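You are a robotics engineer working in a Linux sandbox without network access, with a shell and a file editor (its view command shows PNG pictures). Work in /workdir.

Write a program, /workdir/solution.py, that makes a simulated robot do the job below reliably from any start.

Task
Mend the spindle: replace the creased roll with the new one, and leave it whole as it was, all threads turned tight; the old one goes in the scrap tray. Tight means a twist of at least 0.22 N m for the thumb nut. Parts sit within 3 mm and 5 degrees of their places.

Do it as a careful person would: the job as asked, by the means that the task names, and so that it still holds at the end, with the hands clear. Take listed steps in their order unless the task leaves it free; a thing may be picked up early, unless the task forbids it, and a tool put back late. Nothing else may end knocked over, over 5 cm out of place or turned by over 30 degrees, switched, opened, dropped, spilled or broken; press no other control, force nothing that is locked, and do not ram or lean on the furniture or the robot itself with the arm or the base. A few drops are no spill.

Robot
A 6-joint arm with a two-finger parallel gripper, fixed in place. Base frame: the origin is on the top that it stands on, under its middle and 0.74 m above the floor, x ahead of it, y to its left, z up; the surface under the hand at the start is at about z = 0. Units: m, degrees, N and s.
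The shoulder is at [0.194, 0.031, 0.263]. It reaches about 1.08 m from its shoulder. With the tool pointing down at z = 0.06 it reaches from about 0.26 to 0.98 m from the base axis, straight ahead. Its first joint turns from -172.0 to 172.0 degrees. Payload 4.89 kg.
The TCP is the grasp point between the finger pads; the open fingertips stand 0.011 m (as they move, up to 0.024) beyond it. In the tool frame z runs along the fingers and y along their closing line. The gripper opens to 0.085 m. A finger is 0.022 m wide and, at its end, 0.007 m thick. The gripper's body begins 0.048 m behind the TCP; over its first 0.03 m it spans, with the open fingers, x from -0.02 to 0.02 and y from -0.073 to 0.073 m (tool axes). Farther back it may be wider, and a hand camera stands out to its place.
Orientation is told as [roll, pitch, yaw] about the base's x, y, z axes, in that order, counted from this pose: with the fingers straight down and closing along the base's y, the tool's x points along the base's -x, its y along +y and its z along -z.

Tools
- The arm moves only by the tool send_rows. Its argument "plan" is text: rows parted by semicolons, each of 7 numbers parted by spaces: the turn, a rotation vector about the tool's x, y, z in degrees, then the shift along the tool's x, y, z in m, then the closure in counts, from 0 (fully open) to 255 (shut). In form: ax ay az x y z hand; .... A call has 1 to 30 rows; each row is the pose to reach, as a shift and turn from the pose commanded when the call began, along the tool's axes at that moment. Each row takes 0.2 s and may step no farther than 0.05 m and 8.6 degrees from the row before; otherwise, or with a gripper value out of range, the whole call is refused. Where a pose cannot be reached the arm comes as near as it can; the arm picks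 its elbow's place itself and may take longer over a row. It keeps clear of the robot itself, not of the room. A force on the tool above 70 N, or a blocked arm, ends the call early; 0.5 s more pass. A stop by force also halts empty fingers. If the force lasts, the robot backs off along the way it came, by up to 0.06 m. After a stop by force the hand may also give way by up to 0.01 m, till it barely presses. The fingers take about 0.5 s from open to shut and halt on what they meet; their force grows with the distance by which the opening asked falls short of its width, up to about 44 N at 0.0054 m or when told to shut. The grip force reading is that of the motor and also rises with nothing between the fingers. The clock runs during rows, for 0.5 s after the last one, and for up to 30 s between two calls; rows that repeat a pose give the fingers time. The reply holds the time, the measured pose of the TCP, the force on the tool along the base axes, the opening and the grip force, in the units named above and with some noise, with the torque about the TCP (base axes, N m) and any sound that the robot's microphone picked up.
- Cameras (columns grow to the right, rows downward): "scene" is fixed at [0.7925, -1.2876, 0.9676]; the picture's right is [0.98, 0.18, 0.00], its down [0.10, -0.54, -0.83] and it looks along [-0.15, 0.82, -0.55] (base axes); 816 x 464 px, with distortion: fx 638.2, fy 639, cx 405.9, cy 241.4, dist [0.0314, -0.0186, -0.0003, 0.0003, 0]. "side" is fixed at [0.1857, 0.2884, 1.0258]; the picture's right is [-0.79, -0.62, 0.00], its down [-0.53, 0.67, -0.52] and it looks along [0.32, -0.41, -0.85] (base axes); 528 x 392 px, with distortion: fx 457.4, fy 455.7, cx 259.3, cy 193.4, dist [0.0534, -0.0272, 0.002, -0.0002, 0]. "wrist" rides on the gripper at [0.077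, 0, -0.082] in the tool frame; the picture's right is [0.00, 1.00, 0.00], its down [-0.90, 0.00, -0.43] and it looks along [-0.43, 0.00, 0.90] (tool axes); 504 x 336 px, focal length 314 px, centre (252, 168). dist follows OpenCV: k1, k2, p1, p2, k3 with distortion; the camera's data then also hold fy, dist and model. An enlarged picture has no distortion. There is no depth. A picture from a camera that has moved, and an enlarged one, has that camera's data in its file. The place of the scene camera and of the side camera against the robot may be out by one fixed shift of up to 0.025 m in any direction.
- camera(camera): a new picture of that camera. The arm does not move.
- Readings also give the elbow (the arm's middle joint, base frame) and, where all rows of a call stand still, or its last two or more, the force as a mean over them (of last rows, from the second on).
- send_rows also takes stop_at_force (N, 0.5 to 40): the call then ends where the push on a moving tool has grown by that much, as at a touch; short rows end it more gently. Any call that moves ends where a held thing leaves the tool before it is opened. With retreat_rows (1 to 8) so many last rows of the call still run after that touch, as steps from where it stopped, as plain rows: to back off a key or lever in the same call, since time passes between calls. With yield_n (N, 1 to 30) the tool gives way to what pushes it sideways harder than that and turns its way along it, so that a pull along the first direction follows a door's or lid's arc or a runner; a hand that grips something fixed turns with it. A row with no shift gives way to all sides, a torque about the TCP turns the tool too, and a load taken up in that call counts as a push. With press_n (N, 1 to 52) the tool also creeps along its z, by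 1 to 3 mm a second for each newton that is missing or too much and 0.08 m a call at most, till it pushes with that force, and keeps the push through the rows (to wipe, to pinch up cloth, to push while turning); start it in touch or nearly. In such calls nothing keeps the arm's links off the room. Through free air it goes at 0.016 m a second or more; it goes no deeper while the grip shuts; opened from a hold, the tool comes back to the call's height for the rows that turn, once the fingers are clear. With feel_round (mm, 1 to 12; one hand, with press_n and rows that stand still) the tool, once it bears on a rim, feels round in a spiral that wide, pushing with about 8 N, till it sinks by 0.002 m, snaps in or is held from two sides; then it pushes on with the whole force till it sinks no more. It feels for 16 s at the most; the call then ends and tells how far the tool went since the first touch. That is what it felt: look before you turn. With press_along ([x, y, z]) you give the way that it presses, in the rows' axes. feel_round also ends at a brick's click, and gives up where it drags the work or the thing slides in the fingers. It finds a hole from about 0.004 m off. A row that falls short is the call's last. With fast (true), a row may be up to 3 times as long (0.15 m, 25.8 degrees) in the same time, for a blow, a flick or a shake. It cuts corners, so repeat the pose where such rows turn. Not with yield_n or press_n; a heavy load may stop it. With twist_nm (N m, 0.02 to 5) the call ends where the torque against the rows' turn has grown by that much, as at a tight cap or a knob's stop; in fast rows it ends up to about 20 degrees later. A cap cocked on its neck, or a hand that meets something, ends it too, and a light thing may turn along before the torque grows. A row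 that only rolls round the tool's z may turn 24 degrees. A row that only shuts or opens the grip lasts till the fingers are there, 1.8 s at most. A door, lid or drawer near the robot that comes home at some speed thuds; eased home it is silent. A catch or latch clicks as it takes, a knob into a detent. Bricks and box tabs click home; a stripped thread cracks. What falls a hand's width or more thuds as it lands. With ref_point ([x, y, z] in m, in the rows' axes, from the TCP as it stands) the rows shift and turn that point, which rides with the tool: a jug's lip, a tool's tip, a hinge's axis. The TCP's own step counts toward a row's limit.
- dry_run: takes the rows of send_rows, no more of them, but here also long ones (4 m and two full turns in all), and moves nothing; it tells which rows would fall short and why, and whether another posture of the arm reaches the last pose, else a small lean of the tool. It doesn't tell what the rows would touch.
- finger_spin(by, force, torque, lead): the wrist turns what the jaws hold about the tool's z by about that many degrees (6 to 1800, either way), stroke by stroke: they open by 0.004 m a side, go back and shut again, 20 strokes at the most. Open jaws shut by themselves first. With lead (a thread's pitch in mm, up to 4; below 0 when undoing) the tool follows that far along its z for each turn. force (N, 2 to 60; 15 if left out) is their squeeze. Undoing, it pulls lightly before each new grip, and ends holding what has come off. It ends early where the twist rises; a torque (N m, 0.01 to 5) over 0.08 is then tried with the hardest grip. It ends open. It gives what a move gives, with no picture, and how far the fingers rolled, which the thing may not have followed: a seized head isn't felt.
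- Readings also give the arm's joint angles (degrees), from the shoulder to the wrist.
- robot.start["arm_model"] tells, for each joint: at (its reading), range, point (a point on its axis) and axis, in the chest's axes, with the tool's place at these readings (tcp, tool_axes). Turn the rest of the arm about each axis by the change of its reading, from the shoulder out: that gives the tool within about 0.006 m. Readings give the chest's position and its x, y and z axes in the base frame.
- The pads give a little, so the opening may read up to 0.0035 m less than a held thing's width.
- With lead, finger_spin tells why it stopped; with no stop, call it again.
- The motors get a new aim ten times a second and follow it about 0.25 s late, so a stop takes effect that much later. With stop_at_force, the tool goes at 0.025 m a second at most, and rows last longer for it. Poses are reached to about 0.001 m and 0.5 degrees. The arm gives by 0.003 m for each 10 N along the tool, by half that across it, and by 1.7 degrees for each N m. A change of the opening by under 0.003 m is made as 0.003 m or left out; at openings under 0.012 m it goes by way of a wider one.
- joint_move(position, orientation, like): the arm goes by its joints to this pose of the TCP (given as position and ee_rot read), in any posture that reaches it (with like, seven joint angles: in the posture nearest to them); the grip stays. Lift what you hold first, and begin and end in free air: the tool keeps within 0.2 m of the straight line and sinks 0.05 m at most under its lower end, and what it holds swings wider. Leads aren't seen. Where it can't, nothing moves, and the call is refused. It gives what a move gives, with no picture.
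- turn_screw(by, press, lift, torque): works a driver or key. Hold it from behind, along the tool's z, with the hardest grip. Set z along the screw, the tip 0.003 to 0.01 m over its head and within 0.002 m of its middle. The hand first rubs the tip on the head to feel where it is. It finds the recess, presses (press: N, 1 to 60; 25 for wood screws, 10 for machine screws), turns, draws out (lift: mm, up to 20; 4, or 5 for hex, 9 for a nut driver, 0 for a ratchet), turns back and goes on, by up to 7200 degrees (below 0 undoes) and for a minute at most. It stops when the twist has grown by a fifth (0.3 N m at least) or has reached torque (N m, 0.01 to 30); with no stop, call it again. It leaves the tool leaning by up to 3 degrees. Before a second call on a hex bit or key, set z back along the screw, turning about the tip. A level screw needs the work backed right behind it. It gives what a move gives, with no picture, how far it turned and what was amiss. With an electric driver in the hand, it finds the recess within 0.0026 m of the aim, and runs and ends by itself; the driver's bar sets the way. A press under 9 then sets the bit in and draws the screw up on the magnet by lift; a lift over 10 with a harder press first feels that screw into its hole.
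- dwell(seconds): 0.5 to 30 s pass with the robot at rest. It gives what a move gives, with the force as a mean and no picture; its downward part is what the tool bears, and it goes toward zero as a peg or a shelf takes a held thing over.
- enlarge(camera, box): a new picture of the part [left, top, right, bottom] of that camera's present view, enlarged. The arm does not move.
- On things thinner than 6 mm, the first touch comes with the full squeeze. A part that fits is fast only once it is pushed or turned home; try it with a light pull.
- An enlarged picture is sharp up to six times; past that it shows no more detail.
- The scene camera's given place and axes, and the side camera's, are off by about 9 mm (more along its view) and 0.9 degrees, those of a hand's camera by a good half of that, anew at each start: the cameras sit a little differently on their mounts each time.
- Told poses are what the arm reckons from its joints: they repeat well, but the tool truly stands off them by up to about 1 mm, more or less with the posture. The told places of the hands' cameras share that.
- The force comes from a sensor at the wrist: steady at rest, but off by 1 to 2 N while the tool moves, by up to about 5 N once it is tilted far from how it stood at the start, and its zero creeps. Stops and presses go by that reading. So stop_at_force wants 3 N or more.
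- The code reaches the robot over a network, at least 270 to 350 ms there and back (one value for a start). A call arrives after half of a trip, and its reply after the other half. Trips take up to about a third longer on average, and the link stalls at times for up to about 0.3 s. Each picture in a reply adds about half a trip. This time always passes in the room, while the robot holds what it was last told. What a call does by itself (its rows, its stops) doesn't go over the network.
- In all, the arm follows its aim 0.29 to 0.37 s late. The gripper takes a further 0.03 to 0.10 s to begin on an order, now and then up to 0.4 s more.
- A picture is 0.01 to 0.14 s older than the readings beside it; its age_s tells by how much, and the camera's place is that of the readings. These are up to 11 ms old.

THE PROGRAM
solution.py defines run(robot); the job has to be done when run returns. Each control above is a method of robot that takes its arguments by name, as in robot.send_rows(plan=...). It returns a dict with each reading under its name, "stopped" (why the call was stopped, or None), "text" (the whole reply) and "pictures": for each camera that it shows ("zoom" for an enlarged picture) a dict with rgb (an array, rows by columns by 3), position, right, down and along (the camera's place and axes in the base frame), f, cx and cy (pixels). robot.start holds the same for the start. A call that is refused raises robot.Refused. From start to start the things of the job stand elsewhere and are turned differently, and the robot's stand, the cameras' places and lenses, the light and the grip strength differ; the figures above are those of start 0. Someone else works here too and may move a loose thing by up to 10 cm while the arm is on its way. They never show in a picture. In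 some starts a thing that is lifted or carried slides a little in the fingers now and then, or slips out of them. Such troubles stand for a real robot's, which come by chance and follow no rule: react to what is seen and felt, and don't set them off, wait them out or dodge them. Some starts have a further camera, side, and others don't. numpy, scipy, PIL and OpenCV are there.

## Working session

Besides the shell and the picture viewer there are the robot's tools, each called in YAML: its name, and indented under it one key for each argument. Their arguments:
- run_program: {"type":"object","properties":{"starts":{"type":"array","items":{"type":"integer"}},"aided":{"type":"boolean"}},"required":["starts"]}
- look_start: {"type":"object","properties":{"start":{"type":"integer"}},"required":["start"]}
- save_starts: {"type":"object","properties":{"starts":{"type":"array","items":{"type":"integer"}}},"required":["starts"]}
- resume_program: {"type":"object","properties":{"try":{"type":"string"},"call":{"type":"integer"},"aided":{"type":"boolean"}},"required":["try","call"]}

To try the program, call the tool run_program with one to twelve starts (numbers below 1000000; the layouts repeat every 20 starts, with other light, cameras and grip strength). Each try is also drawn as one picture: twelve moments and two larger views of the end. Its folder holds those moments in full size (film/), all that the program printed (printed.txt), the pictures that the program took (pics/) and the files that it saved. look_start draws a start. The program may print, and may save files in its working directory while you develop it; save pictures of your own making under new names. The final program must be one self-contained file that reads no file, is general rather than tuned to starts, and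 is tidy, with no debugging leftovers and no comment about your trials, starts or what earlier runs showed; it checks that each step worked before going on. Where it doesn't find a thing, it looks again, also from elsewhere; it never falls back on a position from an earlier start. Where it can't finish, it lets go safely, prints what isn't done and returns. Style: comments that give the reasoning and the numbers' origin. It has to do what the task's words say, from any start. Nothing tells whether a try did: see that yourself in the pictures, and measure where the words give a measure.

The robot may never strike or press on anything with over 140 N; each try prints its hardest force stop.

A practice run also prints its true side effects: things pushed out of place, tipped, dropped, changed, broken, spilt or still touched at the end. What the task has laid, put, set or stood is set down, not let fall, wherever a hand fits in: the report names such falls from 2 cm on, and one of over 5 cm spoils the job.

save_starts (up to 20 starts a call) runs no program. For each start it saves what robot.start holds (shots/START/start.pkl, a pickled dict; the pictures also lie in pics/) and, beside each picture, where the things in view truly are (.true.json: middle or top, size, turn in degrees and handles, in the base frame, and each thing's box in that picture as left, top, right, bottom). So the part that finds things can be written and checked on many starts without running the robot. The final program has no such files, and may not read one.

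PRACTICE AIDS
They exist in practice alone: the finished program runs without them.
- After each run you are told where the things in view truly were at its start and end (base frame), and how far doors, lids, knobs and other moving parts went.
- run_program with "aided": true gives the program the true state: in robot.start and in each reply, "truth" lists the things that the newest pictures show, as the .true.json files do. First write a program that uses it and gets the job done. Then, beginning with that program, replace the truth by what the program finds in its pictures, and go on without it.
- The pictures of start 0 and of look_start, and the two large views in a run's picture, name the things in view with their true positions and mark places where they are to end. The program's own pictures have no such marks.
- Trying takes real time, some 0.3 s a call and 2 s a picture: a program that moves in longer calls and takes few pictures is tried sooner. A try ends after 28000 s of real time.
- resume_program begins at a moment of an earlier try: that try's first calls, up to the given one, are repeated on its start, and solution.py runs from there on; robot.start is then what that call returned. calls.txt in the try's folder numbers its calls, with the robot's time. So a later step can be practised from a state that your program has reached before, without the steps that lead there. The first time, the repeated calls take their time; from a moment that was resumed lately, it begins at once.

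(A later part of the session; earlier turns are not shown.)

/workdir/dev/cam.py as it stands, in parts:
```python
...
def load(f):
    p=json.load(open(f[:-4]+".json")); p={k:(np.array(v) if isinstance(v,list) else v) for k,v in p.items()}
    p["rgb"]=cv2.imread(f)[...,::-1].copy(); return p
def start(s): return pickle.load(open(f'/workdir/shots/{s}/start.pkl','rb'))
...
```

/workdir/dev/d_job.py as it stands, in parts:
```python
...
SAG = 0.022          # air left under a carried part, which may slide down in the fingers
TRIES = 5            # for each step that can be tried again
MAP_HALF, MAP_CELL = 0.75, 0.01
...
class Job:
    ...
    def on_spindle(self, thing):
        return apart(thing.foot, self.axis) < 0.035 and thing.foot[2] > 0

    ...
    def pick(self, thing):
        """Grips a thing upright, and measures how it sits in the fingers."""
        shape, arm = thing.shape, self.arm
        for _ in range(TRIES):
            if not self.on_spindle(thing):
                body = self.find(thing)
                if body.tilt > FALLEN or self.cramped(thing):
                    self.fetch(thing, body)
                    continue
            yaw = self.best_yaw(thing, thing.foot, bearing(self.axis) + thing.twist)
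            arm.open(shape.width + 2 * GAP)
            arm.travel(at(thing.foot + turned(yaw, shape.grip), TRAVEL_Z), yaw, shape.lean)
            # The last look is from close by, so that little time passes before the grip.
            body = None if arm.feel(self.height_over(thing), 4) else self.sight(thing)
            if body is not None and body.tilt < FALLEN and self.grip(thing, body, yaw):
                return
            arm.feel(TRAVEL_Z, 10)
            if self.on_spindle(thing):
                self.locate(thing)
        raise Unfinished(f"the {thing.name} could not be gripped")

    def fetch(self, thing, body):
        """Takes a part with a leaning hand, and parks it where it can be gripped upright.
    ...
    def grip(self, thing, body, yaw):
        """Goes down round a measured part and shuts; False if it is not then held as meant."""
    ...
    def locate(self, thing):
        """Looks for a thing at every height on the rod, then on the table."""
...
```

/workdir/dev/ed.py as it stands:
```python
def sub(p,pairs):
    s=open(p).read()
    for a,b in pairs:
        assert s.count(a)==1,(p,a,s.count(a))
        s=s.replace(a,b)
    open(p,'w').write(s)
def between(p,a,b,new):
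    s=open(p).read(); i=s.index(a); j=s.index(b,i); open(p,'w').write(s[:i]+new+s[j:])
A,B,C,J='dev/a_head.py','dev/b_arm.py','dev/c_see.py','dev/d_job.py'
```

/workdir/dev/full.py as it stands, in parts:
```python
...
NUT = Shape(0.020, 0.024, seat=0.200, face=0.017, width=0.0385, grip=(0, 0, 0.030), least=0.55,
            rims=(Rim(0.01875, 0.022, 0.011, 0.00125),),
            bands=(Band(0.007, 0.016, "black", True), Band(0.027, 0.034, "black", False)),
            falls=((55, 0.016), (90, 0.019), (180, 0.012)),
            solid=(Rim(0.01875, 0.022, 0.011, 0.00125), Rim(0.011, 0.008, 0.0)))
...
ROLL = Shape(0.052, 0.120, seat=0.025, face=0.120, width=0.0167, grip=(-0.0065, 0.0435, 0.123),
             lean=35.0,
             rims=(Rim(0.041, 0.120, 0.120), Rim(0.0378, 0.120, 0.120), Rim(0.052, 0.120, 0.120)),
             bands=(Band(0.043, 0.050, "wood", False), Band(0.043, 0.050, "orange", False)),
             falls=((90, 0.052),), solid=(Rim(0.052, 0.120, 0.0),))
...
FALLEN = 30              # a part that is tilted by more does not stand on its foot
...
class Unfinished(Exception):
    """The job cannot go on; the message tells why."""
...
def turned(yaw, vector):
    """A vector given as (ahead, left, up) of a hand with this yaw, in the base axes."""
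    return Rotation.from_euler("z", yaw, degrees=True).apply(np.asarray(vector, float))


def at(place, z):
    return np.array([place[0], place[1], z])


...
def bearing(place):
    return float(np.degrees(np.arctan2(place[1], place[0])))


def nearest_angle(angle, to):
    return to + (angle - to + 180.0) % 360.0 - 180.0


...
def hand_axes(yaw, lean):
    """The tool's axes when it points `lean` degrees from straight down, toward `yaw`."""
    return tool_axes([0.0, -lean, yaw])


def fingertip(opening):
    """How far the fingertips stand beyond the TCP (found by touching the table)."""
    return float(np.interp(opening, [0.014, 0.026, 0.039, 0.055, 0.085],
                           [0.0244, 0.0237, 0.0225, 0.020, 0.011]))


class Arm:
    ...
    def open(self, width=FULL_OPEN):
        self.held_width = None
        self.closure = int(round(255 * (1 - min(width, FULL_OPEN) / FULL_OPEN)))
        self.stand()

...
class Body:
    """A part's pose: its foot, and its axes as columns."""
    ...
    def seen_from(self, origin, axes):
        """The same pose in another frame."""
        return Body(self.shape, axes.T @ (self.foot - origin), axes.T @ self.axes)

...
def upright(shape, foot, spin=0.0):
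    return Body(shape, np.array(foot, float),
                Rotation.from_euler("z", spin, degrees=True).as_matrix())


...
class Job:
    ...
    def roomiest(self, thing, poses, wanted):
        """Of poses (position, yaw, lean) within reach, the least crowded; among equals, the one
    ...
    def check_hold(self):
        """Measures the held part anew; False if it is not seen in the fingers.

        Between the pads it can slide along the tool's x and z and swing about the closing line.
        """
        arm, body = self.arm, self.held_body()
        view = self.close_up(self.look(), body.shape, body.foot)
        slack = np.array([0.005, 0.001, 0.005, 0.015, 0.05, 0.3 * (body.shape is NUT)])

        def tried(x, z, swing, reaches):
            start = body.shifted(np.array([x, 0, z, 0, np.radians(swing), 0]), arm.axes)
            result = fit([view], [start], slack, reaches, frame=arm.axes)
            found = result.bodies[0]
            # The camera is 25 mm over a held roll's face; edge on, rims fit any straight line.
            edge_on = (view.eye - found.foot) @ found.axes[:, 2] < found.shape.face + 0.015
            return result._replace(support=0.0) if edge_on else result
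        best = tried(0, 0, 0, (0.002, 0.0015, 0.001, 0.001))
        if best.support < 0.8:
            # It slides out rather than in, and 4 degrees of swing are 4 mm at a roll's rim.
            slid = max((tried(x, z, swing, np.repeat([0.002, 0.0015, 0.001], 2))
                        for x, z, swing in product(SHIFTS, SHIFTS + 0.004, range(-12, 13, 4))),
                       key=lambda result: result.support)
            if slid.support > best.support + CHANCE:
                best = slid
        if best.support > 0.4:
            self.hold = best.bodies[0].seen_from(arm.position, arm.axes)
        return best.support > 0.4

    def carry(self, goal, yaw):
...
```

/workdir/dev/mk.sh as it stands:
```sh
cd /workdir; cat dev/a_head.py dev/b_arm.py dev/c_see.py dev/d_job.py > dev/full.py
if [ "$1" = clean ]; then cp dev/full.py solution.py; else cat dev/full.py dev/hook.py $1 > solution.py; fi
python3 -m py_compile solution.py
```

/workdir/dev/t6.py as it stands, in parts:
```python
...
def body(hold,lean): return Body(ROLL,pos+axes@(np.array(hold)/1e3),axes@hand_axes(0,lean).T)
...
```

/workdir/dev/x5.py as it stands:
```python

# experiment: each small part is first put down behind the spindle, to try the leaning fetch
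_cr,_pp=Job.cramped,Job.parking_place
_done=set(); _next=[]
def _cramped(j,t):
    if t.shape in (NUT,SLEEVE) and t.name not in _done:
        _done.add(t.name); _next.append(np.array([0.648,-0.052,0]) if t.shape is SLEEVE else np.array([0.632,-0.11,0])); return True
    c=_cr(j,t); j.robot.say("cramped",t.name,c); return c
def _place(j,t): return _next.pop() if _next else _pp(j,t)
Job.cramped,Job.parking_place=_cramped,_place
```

```bash
cd /workdir; dev/L 037_start78 | sed -n '/seated upper flange/,$p' | grep -v -E 'sight|still_bare' | cut -c1-150
```

```text
[175] seated upper flange True
[175] pick brake sleeve
[175] find brake sleeve
[178] recognise brake sleeve at [ 0.443 -0.313  0.   ] sup [0.96] tilt 0 head 0 err [-0.1  0.3  0. ] tilt 0 yaw -46.0
[178] fetch brake sleeve 
[180] roomiest brake sleeve [ 0.452 -0.318  0.029] yaw -30 lean -20 crowd 0.00
[186] park brake sleeve
[188] roomiest brake sleeve [ 0.658 -0.051  0.03 ] yaw 8 lean -20 crowd 1.12
[192] check_hold hold [-3.3  0.1 32.5] lean -22.6 True sup 0.74 err [ 1.   0.1 -2. ] tilt 0 yaw -8.0
[193] SLID brake sleeve [ 3.   0.1 19.9  0. ] -> [ 2.5  0.3 19.7  3. ] z 0.036 t 598.7 held since 594.4
[194] lower (0.0, 0.022) -> -0.0013 hold [-3.3  0.1 32.5] lean -22.6 None sup 0.74 err [ 0.9 -0.4 -2.3] tilt 3 yaw -8.0
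[196] find brake sleeve
[199] recognise brake sleeve at [ 0.647 -0.052  0.   ] sup [0.96] tilt 0 head 0 err [ 0.6 -0.3  0. ] tilt 0 yaw -8.0
[199] cramped brake sleeve True
[199] fetch brake sleeve 
[201] roomiest brake sleeve [ 0.657 -0.052  0.029] yaw 0 lean -20 crowd 1.34
[207] park brake sleeve
[209] roomiest brake sleeve [ 0.443 -0.315  0.029] yaw -12 lean -20 crowd 0.00
[211] STOP stopped in row 6: the held thing left the tool; the commanded pose is now the measured one
[211] EXC in park Lost()
[211] EXC in fetch Lost()
[211] EXC in pick Lost()
[211] recover brake sleeve
[213] seated brake sleeve False
[213] pick brake sleeve
[213] find brake sleeve
[216] recognise brake sleeve at [0.653 0.058 0.   ] sup [0.97] tilt 0 head 0 err [-0.3  0.4  0. ] tilt 0 yaw -22.0
[216] cramped brake sleeve True
[216] fetch brake sleeve 
[218] roomiest brake sleeve [0.661 0.052 0.029] yaw -30 lean -20 crowd 4.47
[224] park brake sleeve
[226] roomiest brake sleeve [ 0.443 -0.315  0.029] yaw -12 lean -20 crowd 0.00
[230] check_hold hold [-3.3 -0.  31.5] lean -22.8 True sup 0.78 err [ 0.8 -0.1 -2.6] tilt 0 yaw -4.0
[231] SLID brake sleeve [ 3.6 -0.3 19.5  0. ] -> [ 3.6 -0.2 19.3  3. ] z 0.037 t 679.8 held since 675.6
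[233] lower (0.0, 0.022) -> -0.0018 hold [-3.3 -0.  31.5] lean -22.8 None sup 0.78 err [ 1.5 -0.6 -2.8] tilt 3 yaw -4.0
[235] find brake sleeve
[238] recognise brake sleeve at [ 0.432 -0.314  0.   ] sup [0.97] tilt 0 head 0 err [-0.  -0.1  0. ] tilt 0 yaw -3.0
[238] cramped brake sleeve False
[240] roomiest brake sleeve [ 0.432 -0.313  0.03 ] yaw -17 lean 0 crowd 0.12
[246] recognise brake sleeve at [ 0.432 -0.313  0.   ] sup [0.97] tilt 0 head 0 err [ 0.1 -0.1  0. ] tilt 0 yaw -3.0
[250] check_hold hold [ 0.1  0.3 30.3] lean 0.1 True sup 0.97 err [ 0.2 -0.2 -0.5] tilt 0 yaw -3.0
[250] stack brake sleeve
[252] roomiest brake sleeve [ 0.523 -0.114  0.206] yaw -12 lean 0 crowd 3.23
[255] check_hold hold [ 0.1  0.  30.5] lean 0.1 True sup 1.00 err [-0.  -0.1 -0.4] tilt 0 yaw 2.0
[257] lower (0.176, 0.216) -> -0.0005 hold [ 0.1  0.  30.5] lean 0.1 None sup 1.00 err [ 0.5 -0.1 -0.5] tilt 0 yaw 2.0
[262] locate brake sleeve [ 0.5236 -0.1131  0.1755] err [ 0.6 -0.1 -0.5] tilt 0 yaw 2.0
[262] seated brake sleeve True
[262] take_nut thumb nut
[262] pick thumb nut
[262] find thumb nut
[265] recognise thumb nut at [ 0.575 -0.335  0.   ] sup [0.84] tilt 0 head 0 err [-0.3  0.5  0. ] tilt 0 yaw -46.0
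[265] fetch thumb nut 
[267] roomiest thumb nut [ 0.582 -0.339  0.028] yaw -30 lean -20 crowd 0.00
[273] park thumb nut
[275] roomiest thumb nut [ 0.638 -0.118  0.029] yaw -52 lean -20 crowd 8.99
[279] check_hold hold [-4.3  1.4 30. ] lean -19.3 True sup 0.97 err [-0.2  0.8  0.9] tilt 3 yaw -67.0
[284] check_hold hold [-9.5  1.4 30.8] lean -31.0 True sup 0.86 err [ 1.1 -1.6 -2. ] tilt 4 yaw -67.0
[284] lower (0.0, 0.022) -> 0.0073 hold [-9.5  1.4 30.8] lean -31.0 None sup 0.86 err [ 1.1 -1.6 -2. ] tilt 4 yaw -67.0
[286] find thumb nut
[290] recognise thumb nut at [ 0.644 -0.122  0.   ] sup [0.26, 0.6] tilt 45 head -17 err [-0.1  0.3 -0.3] tilt 47 yaw -48.0
[290] confirm thumb nut 
[294] recognise thumb nut at [ 0.642 -0.122  0.   ] sup [0.28, 0.68] tilt 45 head -17 err [ 0.1  0.3 -0.1] tilt 47 yaw -48.0
[294] fetch thumb nut 
[296] roomiest thumb nut [ 0.655 -0.126  0.03 ] yaw -17 lean -30 crowd 1.33
[302] park thumb nut
[304] roomiest thumb nut [ 0.523 -0.343  0.032] yaw -12 lean 15 crowd 0.00
[306] HEARD ['heard: thud']
[306] STOP stopped in row 8: the held thing left the tool; the commanded pose is now the measured one
[306] EXC in park Lost()
[306] EXC in fetch Lost()
[306] EXC in pick Lost()
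[306] EXC in take_nut Lost()
[306] recover thumb nut
[308] seated thumb nut False
[308] fastened False torque 0.00
[308] take_nut thumb nut
[308] pick thumb nut
[308] find thumb nut
[311] recognise thumb nut at [ 0.679 -0.067  0.   ] sup [0.88] tilt 0 head 0 err [-1.3  2.5 -1. ] tilt 177 yaw -78.0
[311] cramped thumb nut True
[311] fetch thumb nut 
[313] roomiest thumb nut [ 0.687 -0.068  0.028] yaw 0 lean -20 crowd 0.03
[319] park thumb nut
[321] roomiest thumb nut [ 0.483 -0.335  0.028] yaw -12 lean -20 crowd 0.00
[325] check_hold hold [-5.7  1.4 36.4] lean -17.9 True sup 0.95 err [ 0.1  0.4 -7.5] tilt 178 yaw -86.0
[330] check_hold hold [-6.1  1.6 36.4] lean -18.7 True sup 0.81 err [-0.2  0.  -7. ] tilt 177 yaw -86.0
[330] lower (0.0, 0.022) -> -0.0060 hold [-6.1  1.6 36.4] lean -18.7 None sup 0.81 err [-0.2  0.  -7. ] tilt 177 yaw -86.0
[332] find thumb nut
[335] recognise thumb nut at [ 0.47  -0.333  0.   ] sup [0.77] tilt 0 head 0 err [-3.   1.6  0. ] tilt 180 yaw -86.0
[335] cramped thumb nut False
[337] roomiest thumb nut [ 0.47  -0.332  0.03 ] yaw -93 lean 0 crowd 0.00
[344] recognise thumb nut at [ 0.473 -0.332  0.   ] sup [0.36, 0.91] tilt 180 head 86 err [-0.3  0.2  0.3] tilt 180 yaw -86.0
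[346] find thumb nut
[349] recognise thumb nut at [ 0.471 -0.332  0.   ] sup [0.96] tilt 0 head 0 err [-2.9  1.8 -0. ] tilt 180 yaw -86.0
[349] cramped thumb nut False
[351] roomiest thumb nut [ 0.47  -0.332  0.03 ] yaw -93 lean 0 crowd 0.00
[358] recognise thumb nut at [ 0.473 -0.331  0.   ] sup [0.37, 0.9] tilt 180 head 69 err [-0.4  0.1  0.4] tilt 180 yaw -86.0
[360] find thumb nut
[363] recognise thumb nut at [ 0.471 -0.333  0.   ] sup [0.9] tilt 0 head 0 err [-2.9  1.6 -0. ] tilt 180 yaw -86.0
[363] cramped thumb nut False
[365] roomiest thumb nut [ 0.47  -0.332  0.03 ] yaw -93 lean 0 crowd 0.00
[372] recognise thumb nut at [ 0.474 -0.333  0.   ] sup [0.33, 0.91] tilt 179 head 91 err [-0.1  0.2  0.6] tilt 180 yaw -86.0
[374] find thumb nut
[377] recognise thumb nut at [ 0.471 -0.334  0.   ] sup [0.83] tilt 0 head 0 err [-2.5  1.9  0. ] tilt 180 yaw -86.0
[377] cramped thumb nut False
[379] roomiest thumb nut [ 0.47  -0.332  0.03 ] yaw -93 lean 0 crowd 0.00
[386] recognise thumb nut at [ 0.473 -0.333  0.   ] sup [0.36, 0.91] tilt 180 head 77 err [-0.3  0.2  0.3] tilt 180 yaw -86.0
[388] EXC in pick Unfinished('the thumb nut could not be gripped')
[388] EXC in take_nut Unfinished('the thumb nut could not be gripped')
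```

```bash
cd /workdir; grep -E '^\[(20[3-9]|21[0-3]|29[89]|30[0-7])\]' runs/037_start78/log.txt | cut -c1-220
```

```text
[203]   . send_rows  t 616.0 [0.6744, -0.0529, 0.3097] [0.1, 20.1, -0.1] F [-1.5, -0.1, 0.6] T [-0.01, -0.17, -0.04] op 0.0447  
[204]   . send_rows {'stop_at_force': 4} t 623.0 [0.674, -0.0528, 0.161] [0.2, 20.1, -0.1] F [-1.3, 0.4, 0.8] T [-0.08, -0.17, -0.01] op 0.0443  
[205]   . send_rows {'stop_at_force': 4} t 627.3 [0.674, -0.0526, 0.0764] [0.2, 20.1, -0.1] F [-1.3, 0.3, 0.7] T [-0.07, -0.15, -0.03] op 0.0443  
[206]   . send_rows {'stop_at_force': 4} t 630.9 [0.6566, -0.0525, 0.0291] [0.2, 20.1, -0.1] F [-1.1, 0.2, 0.8] T [-0.05, -0.15, -0.02] op 0.0443  
[207]   . send_rows  t 632.7 [0.6567, -0.0525, 0.0294] [0.2, 20.1, -0.1] F [-0.7, 0.3, 1.0] T [-0.03, -0.11, -0.02] op 0.0256  
[207] park brake sleeve
[209] roomiest brake sleeve [ 0.443 -0.315  0.029] yaw -12 lean -20 crowd 0.00
[210] still_bare True
[211]   . send_rows  t 635.9 [0.6563, -0.0522, 0.1952] [0.1, 19.9, -0.1] F [-1.4, 0.2, 0.0] T [-0.07, -0.15, -0.02] op 0.0 STOP stopped in row 6: the held thing left the tool; the commanded pose is now the measured one 
[211] STOP stopped in row 6: the held thing left the tool; the commanded pose is now the measured one
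[211] EXC in park Lost()
[211] EXC in fetch Lost()
[211] EXC in pick Lost()
[211] recover brake sleeve
[212]   . send_rows  t 637.5 [0.6563, -0.0522, 0.1951] [0.2, 19.9, -0.1] F [-0.9, -0.1, 0.3] T [-0.01, -0.1, -0.04] op 0.0441  
[213]   . send_rows {'stop_at_force': 10} t 643.1 [0.6559, -0.0516, 0.3104] [0.2, 19.9, -0.1] F [-0.9, 0.2, 0.4] T [-0.05, -0.08, -0.02] op 0.0441  
[213] seated brake sleeve False
[213] pick brake sleeve
[213] find brake sleeve
[298]   . send_rows  t 813.0 [0.6783, -0.1327, 0.3096] [-0.3, 29.7, -17.0] F [-1.4, 0.4, 0.9] T [-0.1, -0.14, -0.06] op 0.0567  
[299]   . send_rows {'stop_at_force': 4} t 820.0 [0.6789, -0.1319, 0.1626] [-0.3, 29.7, -16.9] F [-1.4, -0.2, 1.2] T [-0.05, -0.19, -0.08] op 0.0567  
[300]   . send_rows {'stop_at_force': 4} t 824.5 [0.6784, -0.1322, 0.0739] [-0.3, 29.7, -16.9] F [-1.3, 0.0, 0.8] T [-0.06, -0.12, -0.09] op 0.0567  
[301]   . send_rows {'stop_at_force': 4} t 828.1 [0.6547, -0.1257, 0.0302] [-0.3, 29.7, -16.9] F [-1.0, 0.3, 0.8] T [-0.09, -0.1, -0.04] op 0.0567  
[302]   . send_rows  t 829.9 [0.6548, -0.1257, 0.0304] [-0.3, 29.7, -16.9] F [-0.9, 0.5, 0.9] T [-0.13, -0.08, -0.03] op 0.0384  
[302] park thumb nut
[304] roomiest thumb nut [ 0.523 -0.343  0.032] yaw -12 lean 15 crowd 0.00
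[305] still_bare True
[306]   . send_rows  t 833.6 [0.6464, -0.1398, 0.2678] [0.4, 27.0, -16.6] F [-1.0, 0.4, 0.4] T [-0.09, -0.06, -0.04] op 0.0 STOP stopped in row 8: the held thing left the tool; the commanded pose is now the measured one 
[306] HEARD ['heard: thud']
[306] STOP stopped in row 8: the held thing left the tool; the commanded pose is now the measured one
[306] EXC in park Lost()
[306] EXC in fetch Lost()
[306] EXC in pick Lost()
[306] EXC in take_nut Lost()
[306] recover thumb nut
[307]   . send_rows  t 835.4 [0.6463, -0.1402, 0.2678] [0.3, 27.0, -16.6] F [-0.7, 0.3, 0.5] T [-0.08, -0.03, -0.04] op 0.0565  
```

```bash
cd /workdir; python3 - <<'EOF'
import sys; sys.path.insert(0,'dev')
from ed import *
sub(J,[('''            # The last look is from close by, so that little time passes before the grip.
''','''            # The last look is from close by: little time then passes before the grip, and only
            # from there does a nut on its head differ from one on its foot.
'''),
('''            if self.on_spindle(thing):
                self.locate(thing)
        raise Unfinished(f"the {thing.name} could not be gripped")''','''            if self.on_spindle(thing):
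                self.locate(thing)
            elif body is not None and body.tilt > FALLEN:
                self.fetch(thing, body)
        raise Unfinished(f"the {thing.name} could not be gripped")'''),
('TRIES = 5            #','TRIES = 6            #')])
EOF
sed -i 's/np.array(\[0.632,-0.11,0\])/np.array([0.65,-0.05,0])/' dev/x5.py; sh dev/mk.sh dev/x5.py; sed -n '/    def fetch/,/    def height_over/p' dev/d_job.py
```

```text
    def fetch(self, thing, body):
        """Takes a part with a leaning hand, and parks it where it can be gripped upright.

        A fallen part is turned toward upright on the way, by a quarter turn at most. The fingers
        close across its axis and the hand swings about their closing line, between leans of -60
        and 30 degrees, at which its body and its camera just clear the table. For a part that
        stands in a cramped place, a lean of 20 degrees takes the wrist 0.08 m aside.
        """
        shape, arm = thing.shape, self.arm
        turn = min(body.tilt, 90.0) if body.tilt > FALLEN else 0.0
        # Sleeve and roll may stand on either end; what stands on an end may be taken any way.
        step = 30 if not FALLEN < body.tilt < 135 else 360 if shape is NUT else 180
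        poses = []
        for top in bearing(body.axes[:, 2]) + np.arange(0, 360, step):
            for yaw, lean in ((top, -max(turn * 2 / 3, 20)), (top + 180, max(turn / 3, 20))):
                if shape is ROLL and lean > 0:      # a finger has to enter its core lengthwise
                    continue
                tips = (body.middle + turned(top, [max(0.002, shape.height / 2 - 0.017), 0, -0.005])
                        + turned(yaw, [0, shape.grip[1], 0]))
                tips[2] = max(tips[2], 0.003 + 0.011 * abs(np.sin(np.radians(lean))))
                poses.append((tips - fingertip(shape.width) * hand_axes(yaw, lean)[:, 2],
                              nearest_angle(yaw, bearing(tips)), lean))
        goal, yaw, lean = self.roomiest(thing, poses, bearing(body.middle))
        before = goal - 0.05 * hand_axes(yaw, lean)[:, 2]
        arm.open(shape.width + 2 * GAP)
        arm.travel(at(before, TRAVEL_Z), yaw, lean)
        if not (arm.feel_to(before, 4) or arm.feel_to(goal, 4, step=0.004)):
            arm.shut()
            if abs(arm.opening - shape.width) < 0.004:
                axes = Rotation.from_euler("yz", [-np.sign(lean) * turn, yaw], degrees=True)
                foot = body.middle - axes.apply(UP * shape.height / 2)
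                self.hold = Body(shape, foot, axes.as_matrix()).seen_from(arm.position, arm.axes)
                self.held, arm.held_width = thing, shape.width
                self.park(thing)
                return
            arm.open(shape.width + 2 * GAP)
        arm.feel_to(before, 10)
        arm.feel(TRAVEL_Z, 10)

    def height_over(self, thing):
```

run_program:
  starts: [78,98]
  aided: true

```text
start 78: the program ran to its end; ended at 918 s after 352 calls; force stops 0; side effects: none; picture: runs/038_start78/film.png
truly, at the start (base frame, m): lower flange middle [0.523, -0.113, 0.041], turned -45.0 degrees; new roll middle [0.704, -0.155, 0.06], turned 129.0 degrees; upper flange middle [0.523, -0.113, 0.153], turned -45.0 degrees; brake sleeve middle [0.523, -0.113, 0.188], turned -45.0 degrees; thumb nut middle [0.523, -0.113, 0.212], turned -45.0 degrees; creased roll middle [0.523, -0.113, 0.085], turned -45.0 degrees; film scrap top [0.865, -0.29, 0.004], turned -55.0 degrees; film spindle leaflet middle [0.479, 0.245, 0.133], turned -42.0 degrees
truly, at the end (base frame, m): lower flange middle [0.523, -0.113, 0.041], turned -45.0 degrees; new roll middle [0.522, -0.113, 0.085], turned 139.0 degrees; upper flange middle [0.523, -0.113, 0.153], turned -46.0 degrees; brake sleeve middle [0.523, -0.114, 0.188], turned -180.0 degrees; thumb nut middle [0.555, -0.358, 0.02], turned 55.0 degrees; creased roll middle [0.869, -0.288, 0.064], turned -160.0 degrees; film scrap top [0.865, -0.29, 0.004], turned -55.0 degrees
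Stopped: the arm has no room at a place of the thumb nut. Not done: screw the thumb nut tight.

start 98: the program ran to its end; ended at 1058 s after 343 calls; force stops 0; side effects: none; picture: runs/038_start98/film.png
truly, at the start (base frame, m): lower flange middle [0.523, -0.113, 0.041], turned -45.0 degrees; new roll middle [0.704, -0.155, 0.06], turned 129.0 degrees; upper flange middle [0.523, -0.113, 0.153], turned -45.0 degrees; brake sleeve middle [0.523, -0.113, 0.188], turned -45.0 degrees; thumb nut middle [0.523, -0.113, 0.212], turned -45.0 degrees; creased roll middle [0.523, -0.113, 0.085], turned -45.0 degrees; film scrap top [0.865, -0.29, 0.004], turned -55.0 degrees; film spindle leaflet middle [0.479, 0.245, 0.133], turned -42.0 degrees
truly, at the end (base frame, m): lower flange middle [0.523, -0.113, 0.04], turned -46.0 degrees; new roll middle [0.523, -0.113, 0.085], turned 138.0 degrees; upper flange middle [0.523, -0.113, 0.152], turned -42.0 degrees; brake sleeve middle [0.523, -0.113, 0.188], turned -16.0 degrees; thumb nut middle [0.523, -0.113, 0.212], turned -55.0 degrees; creased roll middle [0.871, -0.289, 0.064], turned -91.0 degrees; film scrap top [0.865, -0.29, 0.004], turned -55.0 degrees
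The spindle is mended; the thumb nut took 0.41 N m.
```

```bash
cd /workdir; dev/T 038_start78 038_start98 | cut -c1-150; dev/L 038_start78 | sed -n '/seated brake sleeve True/,$p' | grep -v -E 'sight|still_bare|EXC in (park|fetch|pick)' | cut -c1-150
```

```text
== 038_start78
[124] cramped new roll False
[150] cramped upper flange False
[156] MOVED upper flange [ 0.614 -0.474  0.024] -> [ 0.67  -0.506  0.024] tilt 0 hand [0.6134, -0.4737, 0.1098]
[157] MOVED upper flange [ 0.67  -0.506  0.024] -> [ 0.699 -0.522  0.024] tilt 0 hand [0.6134, -0.4737, 0.1098]
[157] sight upper flange NONE
[162] cramped upper flange False
[205] HEARD ['heard: thud, thud']
[205] STOP stopped in row 11: the held thing left the tool; the commanded pose is now the measured one
[205] EXC in park Lost()
[205] EXC in fetch Lost()
[205] EXC in pick Lost()
[207] seated brake sleeve False
[210] cramped brake sleeve False
[276] STOP stopped in row 6: the held thing left the tool; the commanded pose is now the measured one
[276] EXC in park Lost()
[276] EXC in fetch Lost()
[276] EXC in pick Lost()
[276] EXC in take_nut Lost()
[278] seated thumb nut False
[278] fastened False torque 0.00
[304] cramped thumb nut False
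[328] still_bare False
[331] check_hold hold [13.9  6.4 41.4] lean 32.1 True sup 0.44 err [ 1.   3.2 -6.5] tilt 88 yaw 56.0
[332] SLID thumb nut [ 3.7  0.4 27.7 88. ] -> [ 3.5 -0.4 27.7 93. ] z 0.16 t 873.0 held since 869.2
[337] check_hold hold [13.9  6.4 41.4] lean 32.1 False sup 0.47 err [ 0.8  3.9 -5.4] tilt 92 yaw 54.0
[337] lower (0.0, 0.022) -> 0.0029 hold [13.9  6.4 41.4] lean 32.1 None sup 0.47 err [ 0.8  3.9 -5.4] tilt 92 yaw 54.0
[343] recognise thumb nut at [ 0.523 -0.196  0.   ] sup [0.17, 0.37] NONE
[351] EXC in roomiest Unfinished('the arm has no room at a place of the thumb nut')
[351] EXC in fetch Unfinished('the arm has no room at a place of the thumb nut')
[351] EXC in pick Unfinished('the arm has no room at a place of the thumb nut')
[351] EXC in take_nut Unfinished('the arm has no room at a place of the thumb nut')
   feel_round: 2
== 038_start98
[123] cramped new roll False
[148] cramped upper flange False
[156] MOVED upper flange [ 0.613 -0.474  0.024] -> [ 0.598 -0.558  0.024] tilt 0 hand [0.612, -0.4737, 0.05]
[163] cramped upper flange False
[206] SLID brake sleeve [ 3.4  0.2 19.2  0. ] -> [ 3.8 -0.  19.8  2. ] z 0.036 t 621.4 held since 617.4
[227] SLID brake sleeve [ 2.3 -0.5 19.1  0. ] -> [ 3.2 -0.5 18.8  3. ] z 0.037 t 666.7 held since 662.8
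[235] cramped brake sleeve False
[274] still_bare False
[302] SLID thumb nut [ 3.3 -0.1 18.   0. ] -> [ 3.1 -0.2 17.9  8. ] z 0.032 t 816.0 held since 812.0
[312] cramped thumb nut False
[342] fastened True torque 0.41
   feel_round: 0
[239] seated brake sleeve True
[239] take_nut thumb nut
[239] pick thumb nut
[239] find thumb nut
[242] recognise thumb nut at [ 0.575 -0.332  0.   ] sup [0.86] tilt 0 head 0 err [ 0.6 -0.4  0. ] tilt 0 yaw -51.0
[242] fetch thumb nut 
[244] roomiest thumb nut [ 0.582 -0.337  0.028] yaw -30 lean -20 crowd 0.00
[250] park thumb nut
[252] roomiest thumb nut [ 0.659 -0.049  0.029] yaw 8 lean -20 crowd 0.97
[256] check_hold hold [ 0.8  0.6 29.3] lean -19.5 True sup 1.00 err [-0.6 -0.4  1.4] tilt 0 yaw -13.0
[259] lower (0.0, 0.022) -> 0.0016 hold [ 0.8  0.6 29.3] lean -19.5 None sup 1.00 err [-0.7  0.1  1.5] tilt 0 yaw -13.0
[261] find thumb nut
[264] recognise thumb nut at [ 0.653 -0.049  0.   ] sup [0.73] tilt 0 head 0 err [-0.2  0.1  0. ] tilt 0 yaw -13.0
[264] cramped thumb nut True
[264] fetch thumb nut 
[266] roomiest thumb nut [ 0.661 -0.05   0.028] yaw 0 lean -20 crowd 0.78
[272] park thumb nut
[274] roomiest thumb nut [ 0.583 -0.335  0.028] yaw -12 lean -20 crowd 0.00
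[276] STOP stopped in row 6: the held thing left the tool; the commanded pose is now the measured one
[276] EXC in take_nut Lost()
[276] recover thumb nut
[278] seated thumb nut False
[278] fastened False torque 0.00
[278] take_nut thumb nut
[278] pick thumb nut
[278] find thumb nut
[281] recognise thumb nut at [0.681 0.03  0.   ] sup [0.96] tilt 0 head 0 err [29.5 79.7 -0. ] tilt 0 yaw -13.0
[281] cramped thumb nut True
[281] fetch thumb nut 
[283] roomiest thumb nut [0.689 0.025 0.028] yaw -30 lean -20 crowd 0.36
[289] park thumb nut
[291] roomiest thumb nut [ 0.583 -0.335  0.028] yaw -12 lean -20 crowd 0.00
[295] check_hold hold [-5.3 -1.4 36.8] lean -18.5 True sup 0.86 err [-0.4 -0.8 -8.2] tilt 178 yaw 2.0
[299] check_hold hold [-6.5 -1.  36.9] lean -23.2 True sup 0.94 err [-0.4 -0.1 -8.3] tilt 177 yaw 2.0
[299] lower (0.0, 0.022) -> -0.0062 hold [-6.5 -1.  36.9] lean -23.2 None sup 0.94 err [-0.4 -0.1 -8.3] tilt 177 yaw 2.0
[301] find thumb nut
[304] recognise thumb nut at [ 0.573 -0.329  0.   ] sup [0.9] tilt 0 head 0 err [-2.4  1.8 -0. ] tilt 180 yaw 2.0
[304] cramped thumb nut False
[306] roomiest thumb nut [ 0.572 -0.329  0.03 ] yaw -16 lean 0 crowd 0.00
[313] recognise thumb nut at [ 0.572 -0.33   0.   ] sup [0.37, 0.81] tilt 179 head 148 err [-0.2  0.5  1.4] tilt 180 yaw 2.0
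[315] fetch thumb nut 
[319] roomiest thumb nut [ 0.584 -0.35   0.024] yaw -62 lean -60 crowd 0.01
[325] park thumb nut
[327] roomiest thumb nut [ 0.553 -0.34   0.033] yaw -32 lean 37 crowd 0.01
[331] check_hold hold [13.9  6.4 41.4] lean 32.1 True sup 0.44 err [ 1.   3.2 -6.5] tilt 88 yaw 56.0
[332] SLID thumb nut [ 3.7  0.4 27.7 88. ] -> [ 3.5 -0.4 27.7 93. ] z 0.16 t 873.0 held since 869.2
[337] check_hold hold [13.9  6.4 41.4] lean 32.1 False sup 0.47 err [ 0.8  3.9 -5.4] tilt 92 yaw 54.0
[337] lower (0.0, 0.022) -> 0.0029 hold [13.9  6.4 41.4] lean 32.1 None sup 0.47 err [ 0.8  3.9 -5.4] tilt 92 yaw 54.0
[339] find thumb nut
[343] recognise thumb nut at [ 0.523 -0.196  0.   ] sup [0.17, 0.37] NONE
[345] recognise thumb nut at [ 0.561 -0.36   0.   ] sup [0.27, 0.59] tilt 90 head -35 err [ 0.5  0.7 -0.7] tilt 90 yaw 55.0
[345] confirm thumb nut 
[349] recognise thumb nut at [ 0.556 -0.357  0.   ] sup [0.31, 0.61] tilt 90 head -35 err [ 0.5  0.2 -0.8] tilt 90 yaw 55.0
[349] fetch thumb nut 
[351] EXC in roomiest Unfinished('the arm has no room at a place of the thumb nut')
[351] EXC in take_nut Unfinished('the arm has no room at a place of the thumb nut')
```

```bash
cd /workdir; python3 - <<'EOF'
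import sys; sys.path.insert(0,'dev')
from ed import *
sub(J,[('''between leans of -60
        and 30 degrees, at which its body and its camera just clear the table. For a part that
        stands in a cramped place, a lean of 20 degrees takes the wrist 0.08 m aside.''','''between leans of -54
        and 36 degrees, at which the wrist and the camera clear the table by about 0.02 m. For a
        part that stands in a cramped place, a lean of 20 degrees takes the wrist 0.08 m aside.'''),
('((top, -max(turn * 2 / 3, 20)), (top + 180, max(turn / 3, 20)))','((top, -max(0.6 * turn, 20)), (top + 180, max(0.4 * turn, 20)))'),
('''        if best.support > 0.4:
            self.hold = best.bodies[0].seen_from(arm.position, arm.axes)
        return best.support > 0.4
''','''        seen = best.support > body.shape.least
        if seen:
            self.hold = best.bodies[0].seen_from(arm.position, arm.axes)
        return seen
''')])
EOF
sh dev/mk.sh dev/x5.py; cat > dev/t17.py <<'EOF'
import sys,pickle,glob; sys.path.insert(0,'dev')
from full import *
class R: start=pickle.load(open(sorted(glob.glob('shots/*/start.pkl'))[0],'rb'))
j=Job(R); j.axis=np.array([0.523,-0.113,0]); j.tray=np.array([0.865,-0.29,0]); j.room=np.full((151,151),1,np.float32)
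for t in j.things: t.foot=at(j.axis,t.shape.seat)
j.arm.reaches=lambda *a:True
class Stop(Exception): pass
def op(*a): raise Stop
j.arm.open=op
for t in (j.nut,j.sleeve,j.new):
  for place in ((0.556,-0.357),(0.4,-0.25),(0.65,-0.05),(0.3,-0.45),(0.75,-0.1)):
    bad=[]
    for head in range(0,360,10):
        axes=Rotation.from_euler("yz",[90,head],degrees=True).as_matrix(); m=at(place,t.shape.radius)
        b=Body(t.shape,m-axes[:,2]*t.shape.height/2,axes); t.foot=at(place,0)
        try: j.fetch(t,b)
        except Stop: pass
        except Unfinished: bad.append(head)
    t.foot=at(j.axis,t.shape.seat); print(t.name,place,bad)
EOF
python3 dev/t17.py; python3 -c "
import pickle,glob
print(pickle.load(open(sorted(glob.glob('/workdir/shots/*/start.pkl'))[0],'rb'))['arm_model']['range'])"
```

```text
thumb nut (0.556, -0.357) [50, 60, 70, 80, 90, 100, 110, 120]
thumb nut (0.4, -0.25) [20, 30, 40, 50, 60, 70, 80]
thumb nut (0.65, -0.05) [110, 120, 130, 140, 150, 170, 180, 190, 200, 210, 220, 230, 240, 250, 260]
thumb nut (0.3, -0.45) []
thumb nut (0.75, -0.1) [90, 100, 110, 120, 130, 140, 150, 160, 170, 180, 190, 200, 210, 220, 230, 240]
brake sleeve (0.556, -0.357) []
brake sleeve (0.4, -0.25) []
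brake sleeve (0.65, -0.05) []
brake sleeve (0.3, -0.45) []
brake sleeve (0.75, -0.1) []
new roll (0.556, -0.357) []
new roll (0.4, -0.25) []
new roll (0.65, -0.05) []
new roll (0.3, -0.45) []
new roll (0.75, -0.1) []
[[-170.0, 170.0], [-95.0, 112.0], [0.0, 0.0], [2.0, 164.0], [-66.0, 273.0], [-170.0, 170.0], [-175.0, 175.0]]
```

```bash
cd /workdir; python3 - <<'EOF'
import sys; sys.path.insert(0,'dev')
from ed import *
between(J,'    def fetch(self, thing, body):','        before = goal - 0.05','''    def leaning_pose(self, thing, body, turn):
        """A pose in which to grip a part across its axis, so that a swing of the hand about the
        closing line then turns it by `turn` toward upright.

        The swing is between leans of -54 and 36 degrees, at which the wrist and the camera clear
        the table by about 0.02 m. With no swing, a lean of 20 degrees takes the wrist 0.08 m aside.
        """
        shape = thing.shape
        # Sleeve and roll may be stood on either end; what stands on an end is alike all round.
        step = 30 if not FALLEN < body.tilt < 135 else 360 if shape is NUT and turn else 180
        poses = []
        for top in bearing(body.axes[:, 2]) + np.arange(0, 360, step):
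            for yaw, lean in ((top, -max(0.6 * turn, 20)), (top + 180, max(0.4 * turn, 20))):
                if shape is ROLL and lean > -45:      # a finger has to enter its core lengthwise
                    continue
                tips = (body.middle + turned(top, [max(0.002, shape.height / 2 - 0.017), 0, -0.005])
                        + turned(yaw, [0, shape.grip[1], 0]))
                tips[2] = max(tips[2], 0.003 + 0.011 * abs(np.sin(np.radians(lean))))
                poses.append((tips - fingertip(shape.width) * hand_axes(yaw, lean)[:, 2],
                              nearest_angle(yaw, bearing(tips)), lean))
        return self.roomiest(thing, poses, bearing(body.middle))

    def fetch(self, thing, body):
        """Takes a fallen or cramped part with a leaning hand and parks it in the open. Where
        there is room, a fallen one is turned toward upright, by a quarter turn at most."""
        shape, arm = thing.shape, self.arm
        turn = min(body.tilt, 90.0) if body.tilt > FALLEN else 0.0
        try:
            goal, yaw, lean = self.leaning_pose(thing, body, turn)
        except Unfinished:
            turn = 0.0
            goal, yaw, lean = self.leaning_pose(thing, body, turn)
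''')
EOF
sh dev/mk.sh dev/x5.py; python3 dev/t17.py; awk 'length>100{print FILENAME": "FNR": "length}' dev/full.py
```

```text
thumb nut (0.556, -0.357) []
thumb nut (0.4, -0.25) []
thumb nut (0.65, -0.05) [250, 260]
thumb nut (0.3, -0.45) []
thumb nut (0.75, -0.1) []
brake sleeve (0.556, -0.357) []
brake sleeve (0.4, -0.25) []
brake sleeve (0.65, -0.05) []
brake sleeve (0.3, -0.45) []
brake sleeve (0.75, -0.1) []
new roll (0.556, -0.357) []
new roll (0.4, -0.25) []
new roll (0.65, -0.05) []
new roll (0.3, -0.45) []
new roll (0.75, -0.1) []
```

run_program:
  starts: [78]
  aided: true

```text
start 78: the program ran to its end; ended at 1125 s after 369 calls; force stops 0; side effects: none; picture: runs/039_start78/film.png
truly, at the start (base frame, m): lower flange middle [0.523, -0.113, 0.041], turned -45.0 degrees; new roll middle [0.704, -0.155, 0.06], turned 129.0 degrees; upper flange middle [0.523, -0.113, 0.153], turned -45.0 degrees; brake sleeve middle [0.523, -0.113, 0.188], turned -45.0 degrees; thumb nut middle [0.523, -0.113, 0.212], turned -45.0 degrees; creased roll middle [0.523, -0.113, 0.085], turned -45.0 degrees; film scrap top [0.865, -0.29, 0.004], turned -55.0 degrees; film spindle leaflet middle [0.479, 0.245, 0.133], turned -42.0 degrees
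truly, at the end (base frame, m): lower flange middle [0.524, -0.113, 0.04], turned -45.0 degrees; new roll middle [0.524, -0.112, 0.085], turned 138.0 degrees; upper flange middle [0.524, -0.113, 0.152], turned -53.0 degrees; brake sleeve middle [0.524, -0.113, 0.188], turned -15.0 degrees; thumb nut middle [0.523, -0.113, 0.212], turned 17.0 degrees; creased roll middle [0.868, -0.288, 0.064], turned -160.0 degrees; film scrap top [0.865, -0.29, 0.004], turned -55.0 degrees
The spindle is mended; the thumb nut took 0.33 N m.
```

```bash
cd /workdir; dev/T 039_start78 | cut -c1-150; dev/L 039_start78 | grep -E 'fetch|confirm|tilt [1-9][0-9]+ head' | cut -c1-150
```

```text
== 039_start78
[94] HEARD ['heard: thud']
[94] STOP stopped in row 17: the held thing left the tool; the commanded pose is now the measured one
[94] SLID upper flange [-0.5  0.1 27.2  0. ] -> [17.1 -7.4 74.4  0. ] z 0.024 t 372.1 held since 368.0
[94] EXC in park Lost()
[98] sight upper flange NONE
[121] SLID creased roll [ 31.2 -43.   54.5   1. ] -> [ 30.4 -43.2  64.2   4. ] z 0.11 t 433.1 held since 424.7
[123] SLID creased roll [ 30.4 -43.2  64.2   4. ] -> [ 30.5 -44.   64.7   1. ] z 0.118 t 436.6 held since 424.7
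[131] cramped new roll False
[146] SLID new roll [ 32.3 -43.1  54.9   1. ] -> [ 29.9 -43.1  58.9   3. ] z 0.133 t 487.9 held since 478.8
[148] SLID new roll [ 29.5 -43.   58.8   3. ] -> [ 30.8 -42.9  57.5   1. ] z 0.086 t 494.0 held since 478.8
[156] cramped upper flange False
[200] SLID brake sleeve [ 3.8  0.4 19.6  0. ] -> [ 3.5  0.3 19.3  3. ] z 0.037 t 605.8 held since 601.6
[221] SLID brake sleeve [ 3.7 -0.1 20.3  0. ] -> [ 4.1  0.4 20.2  2. ] z 0.036 t 650.9 held since 646.7
[227] cramped brake sleeve False
[266] HEARD ['heard: thud']
[266] STOP stopped in row 8: the held thing left the tool; the commanded pose is now the measured one
[266] EXC in park Lost()
[266] EXC in fetch Lost()
[266] EXC in pick Lost()
[266] EXC in take_nut Lost()
[268] seated thumb nut False
[268] fastened False torque 0.00
[271] cramped thumb nut False
[294] still_bare False
[297] check_hold hold [-12.7  -0.2  27.4] lean -54.2 False sup 0.41 err [ 0.5 -0.1 -0.3] tilt 90 yaw 85.0
[303] check_hold hold [-12.7  -0.2  27.4] lean -54.2 False sup 0.43 err [ 1.2 -0.8 -0.2] tilt 90 yaw 72.0
[303] lower (0.0, 0.022) -> 0.0078 hold [-12.7  -0.2  27.4] lean -54.2 None sup 0.43 err [ 1.2 -0.8 -0.2] tilt 90 yaw 72.0
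[309] recognise thumb nut at [ 0.518 -0.197  0.   ] sup [0.22, 0.31] NONE
[326] still_bare False
[330] SLID thumb nut [-5.4  0.1 19.9  4. ] -> [-5.   0.4 19.   0. ] z 0.15 t 886.1 held since 882.3
[339] cramped thumb nut False
[368] fastened True torque 0.33
   feel_round: 0
[185] fetch brake sleeve 
[206] fetch brake sleeve 
[254] fetch thumb nut 
[266] EXC in fetch Lost()
[280] recognise thumb nut at [ 0.652 -0.366  0.   ] sup [0.33, 0.79] tilt 179 head 122 err [-0.5  0.3 -0.1] tilt 179 yaw 179.0
[282] fetch thumb nut 
[311] recognise thumb nut at [ 0.473 -0.331  0.   ] sup [0.21, 0.7] tilt 86 head 167 err [-0.6 -0.1 -1. ] tilt 90 yaw 78.0
[311] confirm thumb nut 
[315] recognise thumb nut at [ 0.472 -0.33   0.   ] sup [0.22, 0.68] tilt 86 head 167 err [-0.6 -0.1 -1.1] tilt 90 yaw 78.0
[315] fetch thumb nut 
```

```bash
cd /workdir; sh dev/mk.sh; tail -3 solution.py
```

```text
def guarded(spy,f):
    try: f(spy)
    except Exception: spy.say(traceback.format_exc()); print(traceback.format_exc().strip().split("\n")[-1])
```

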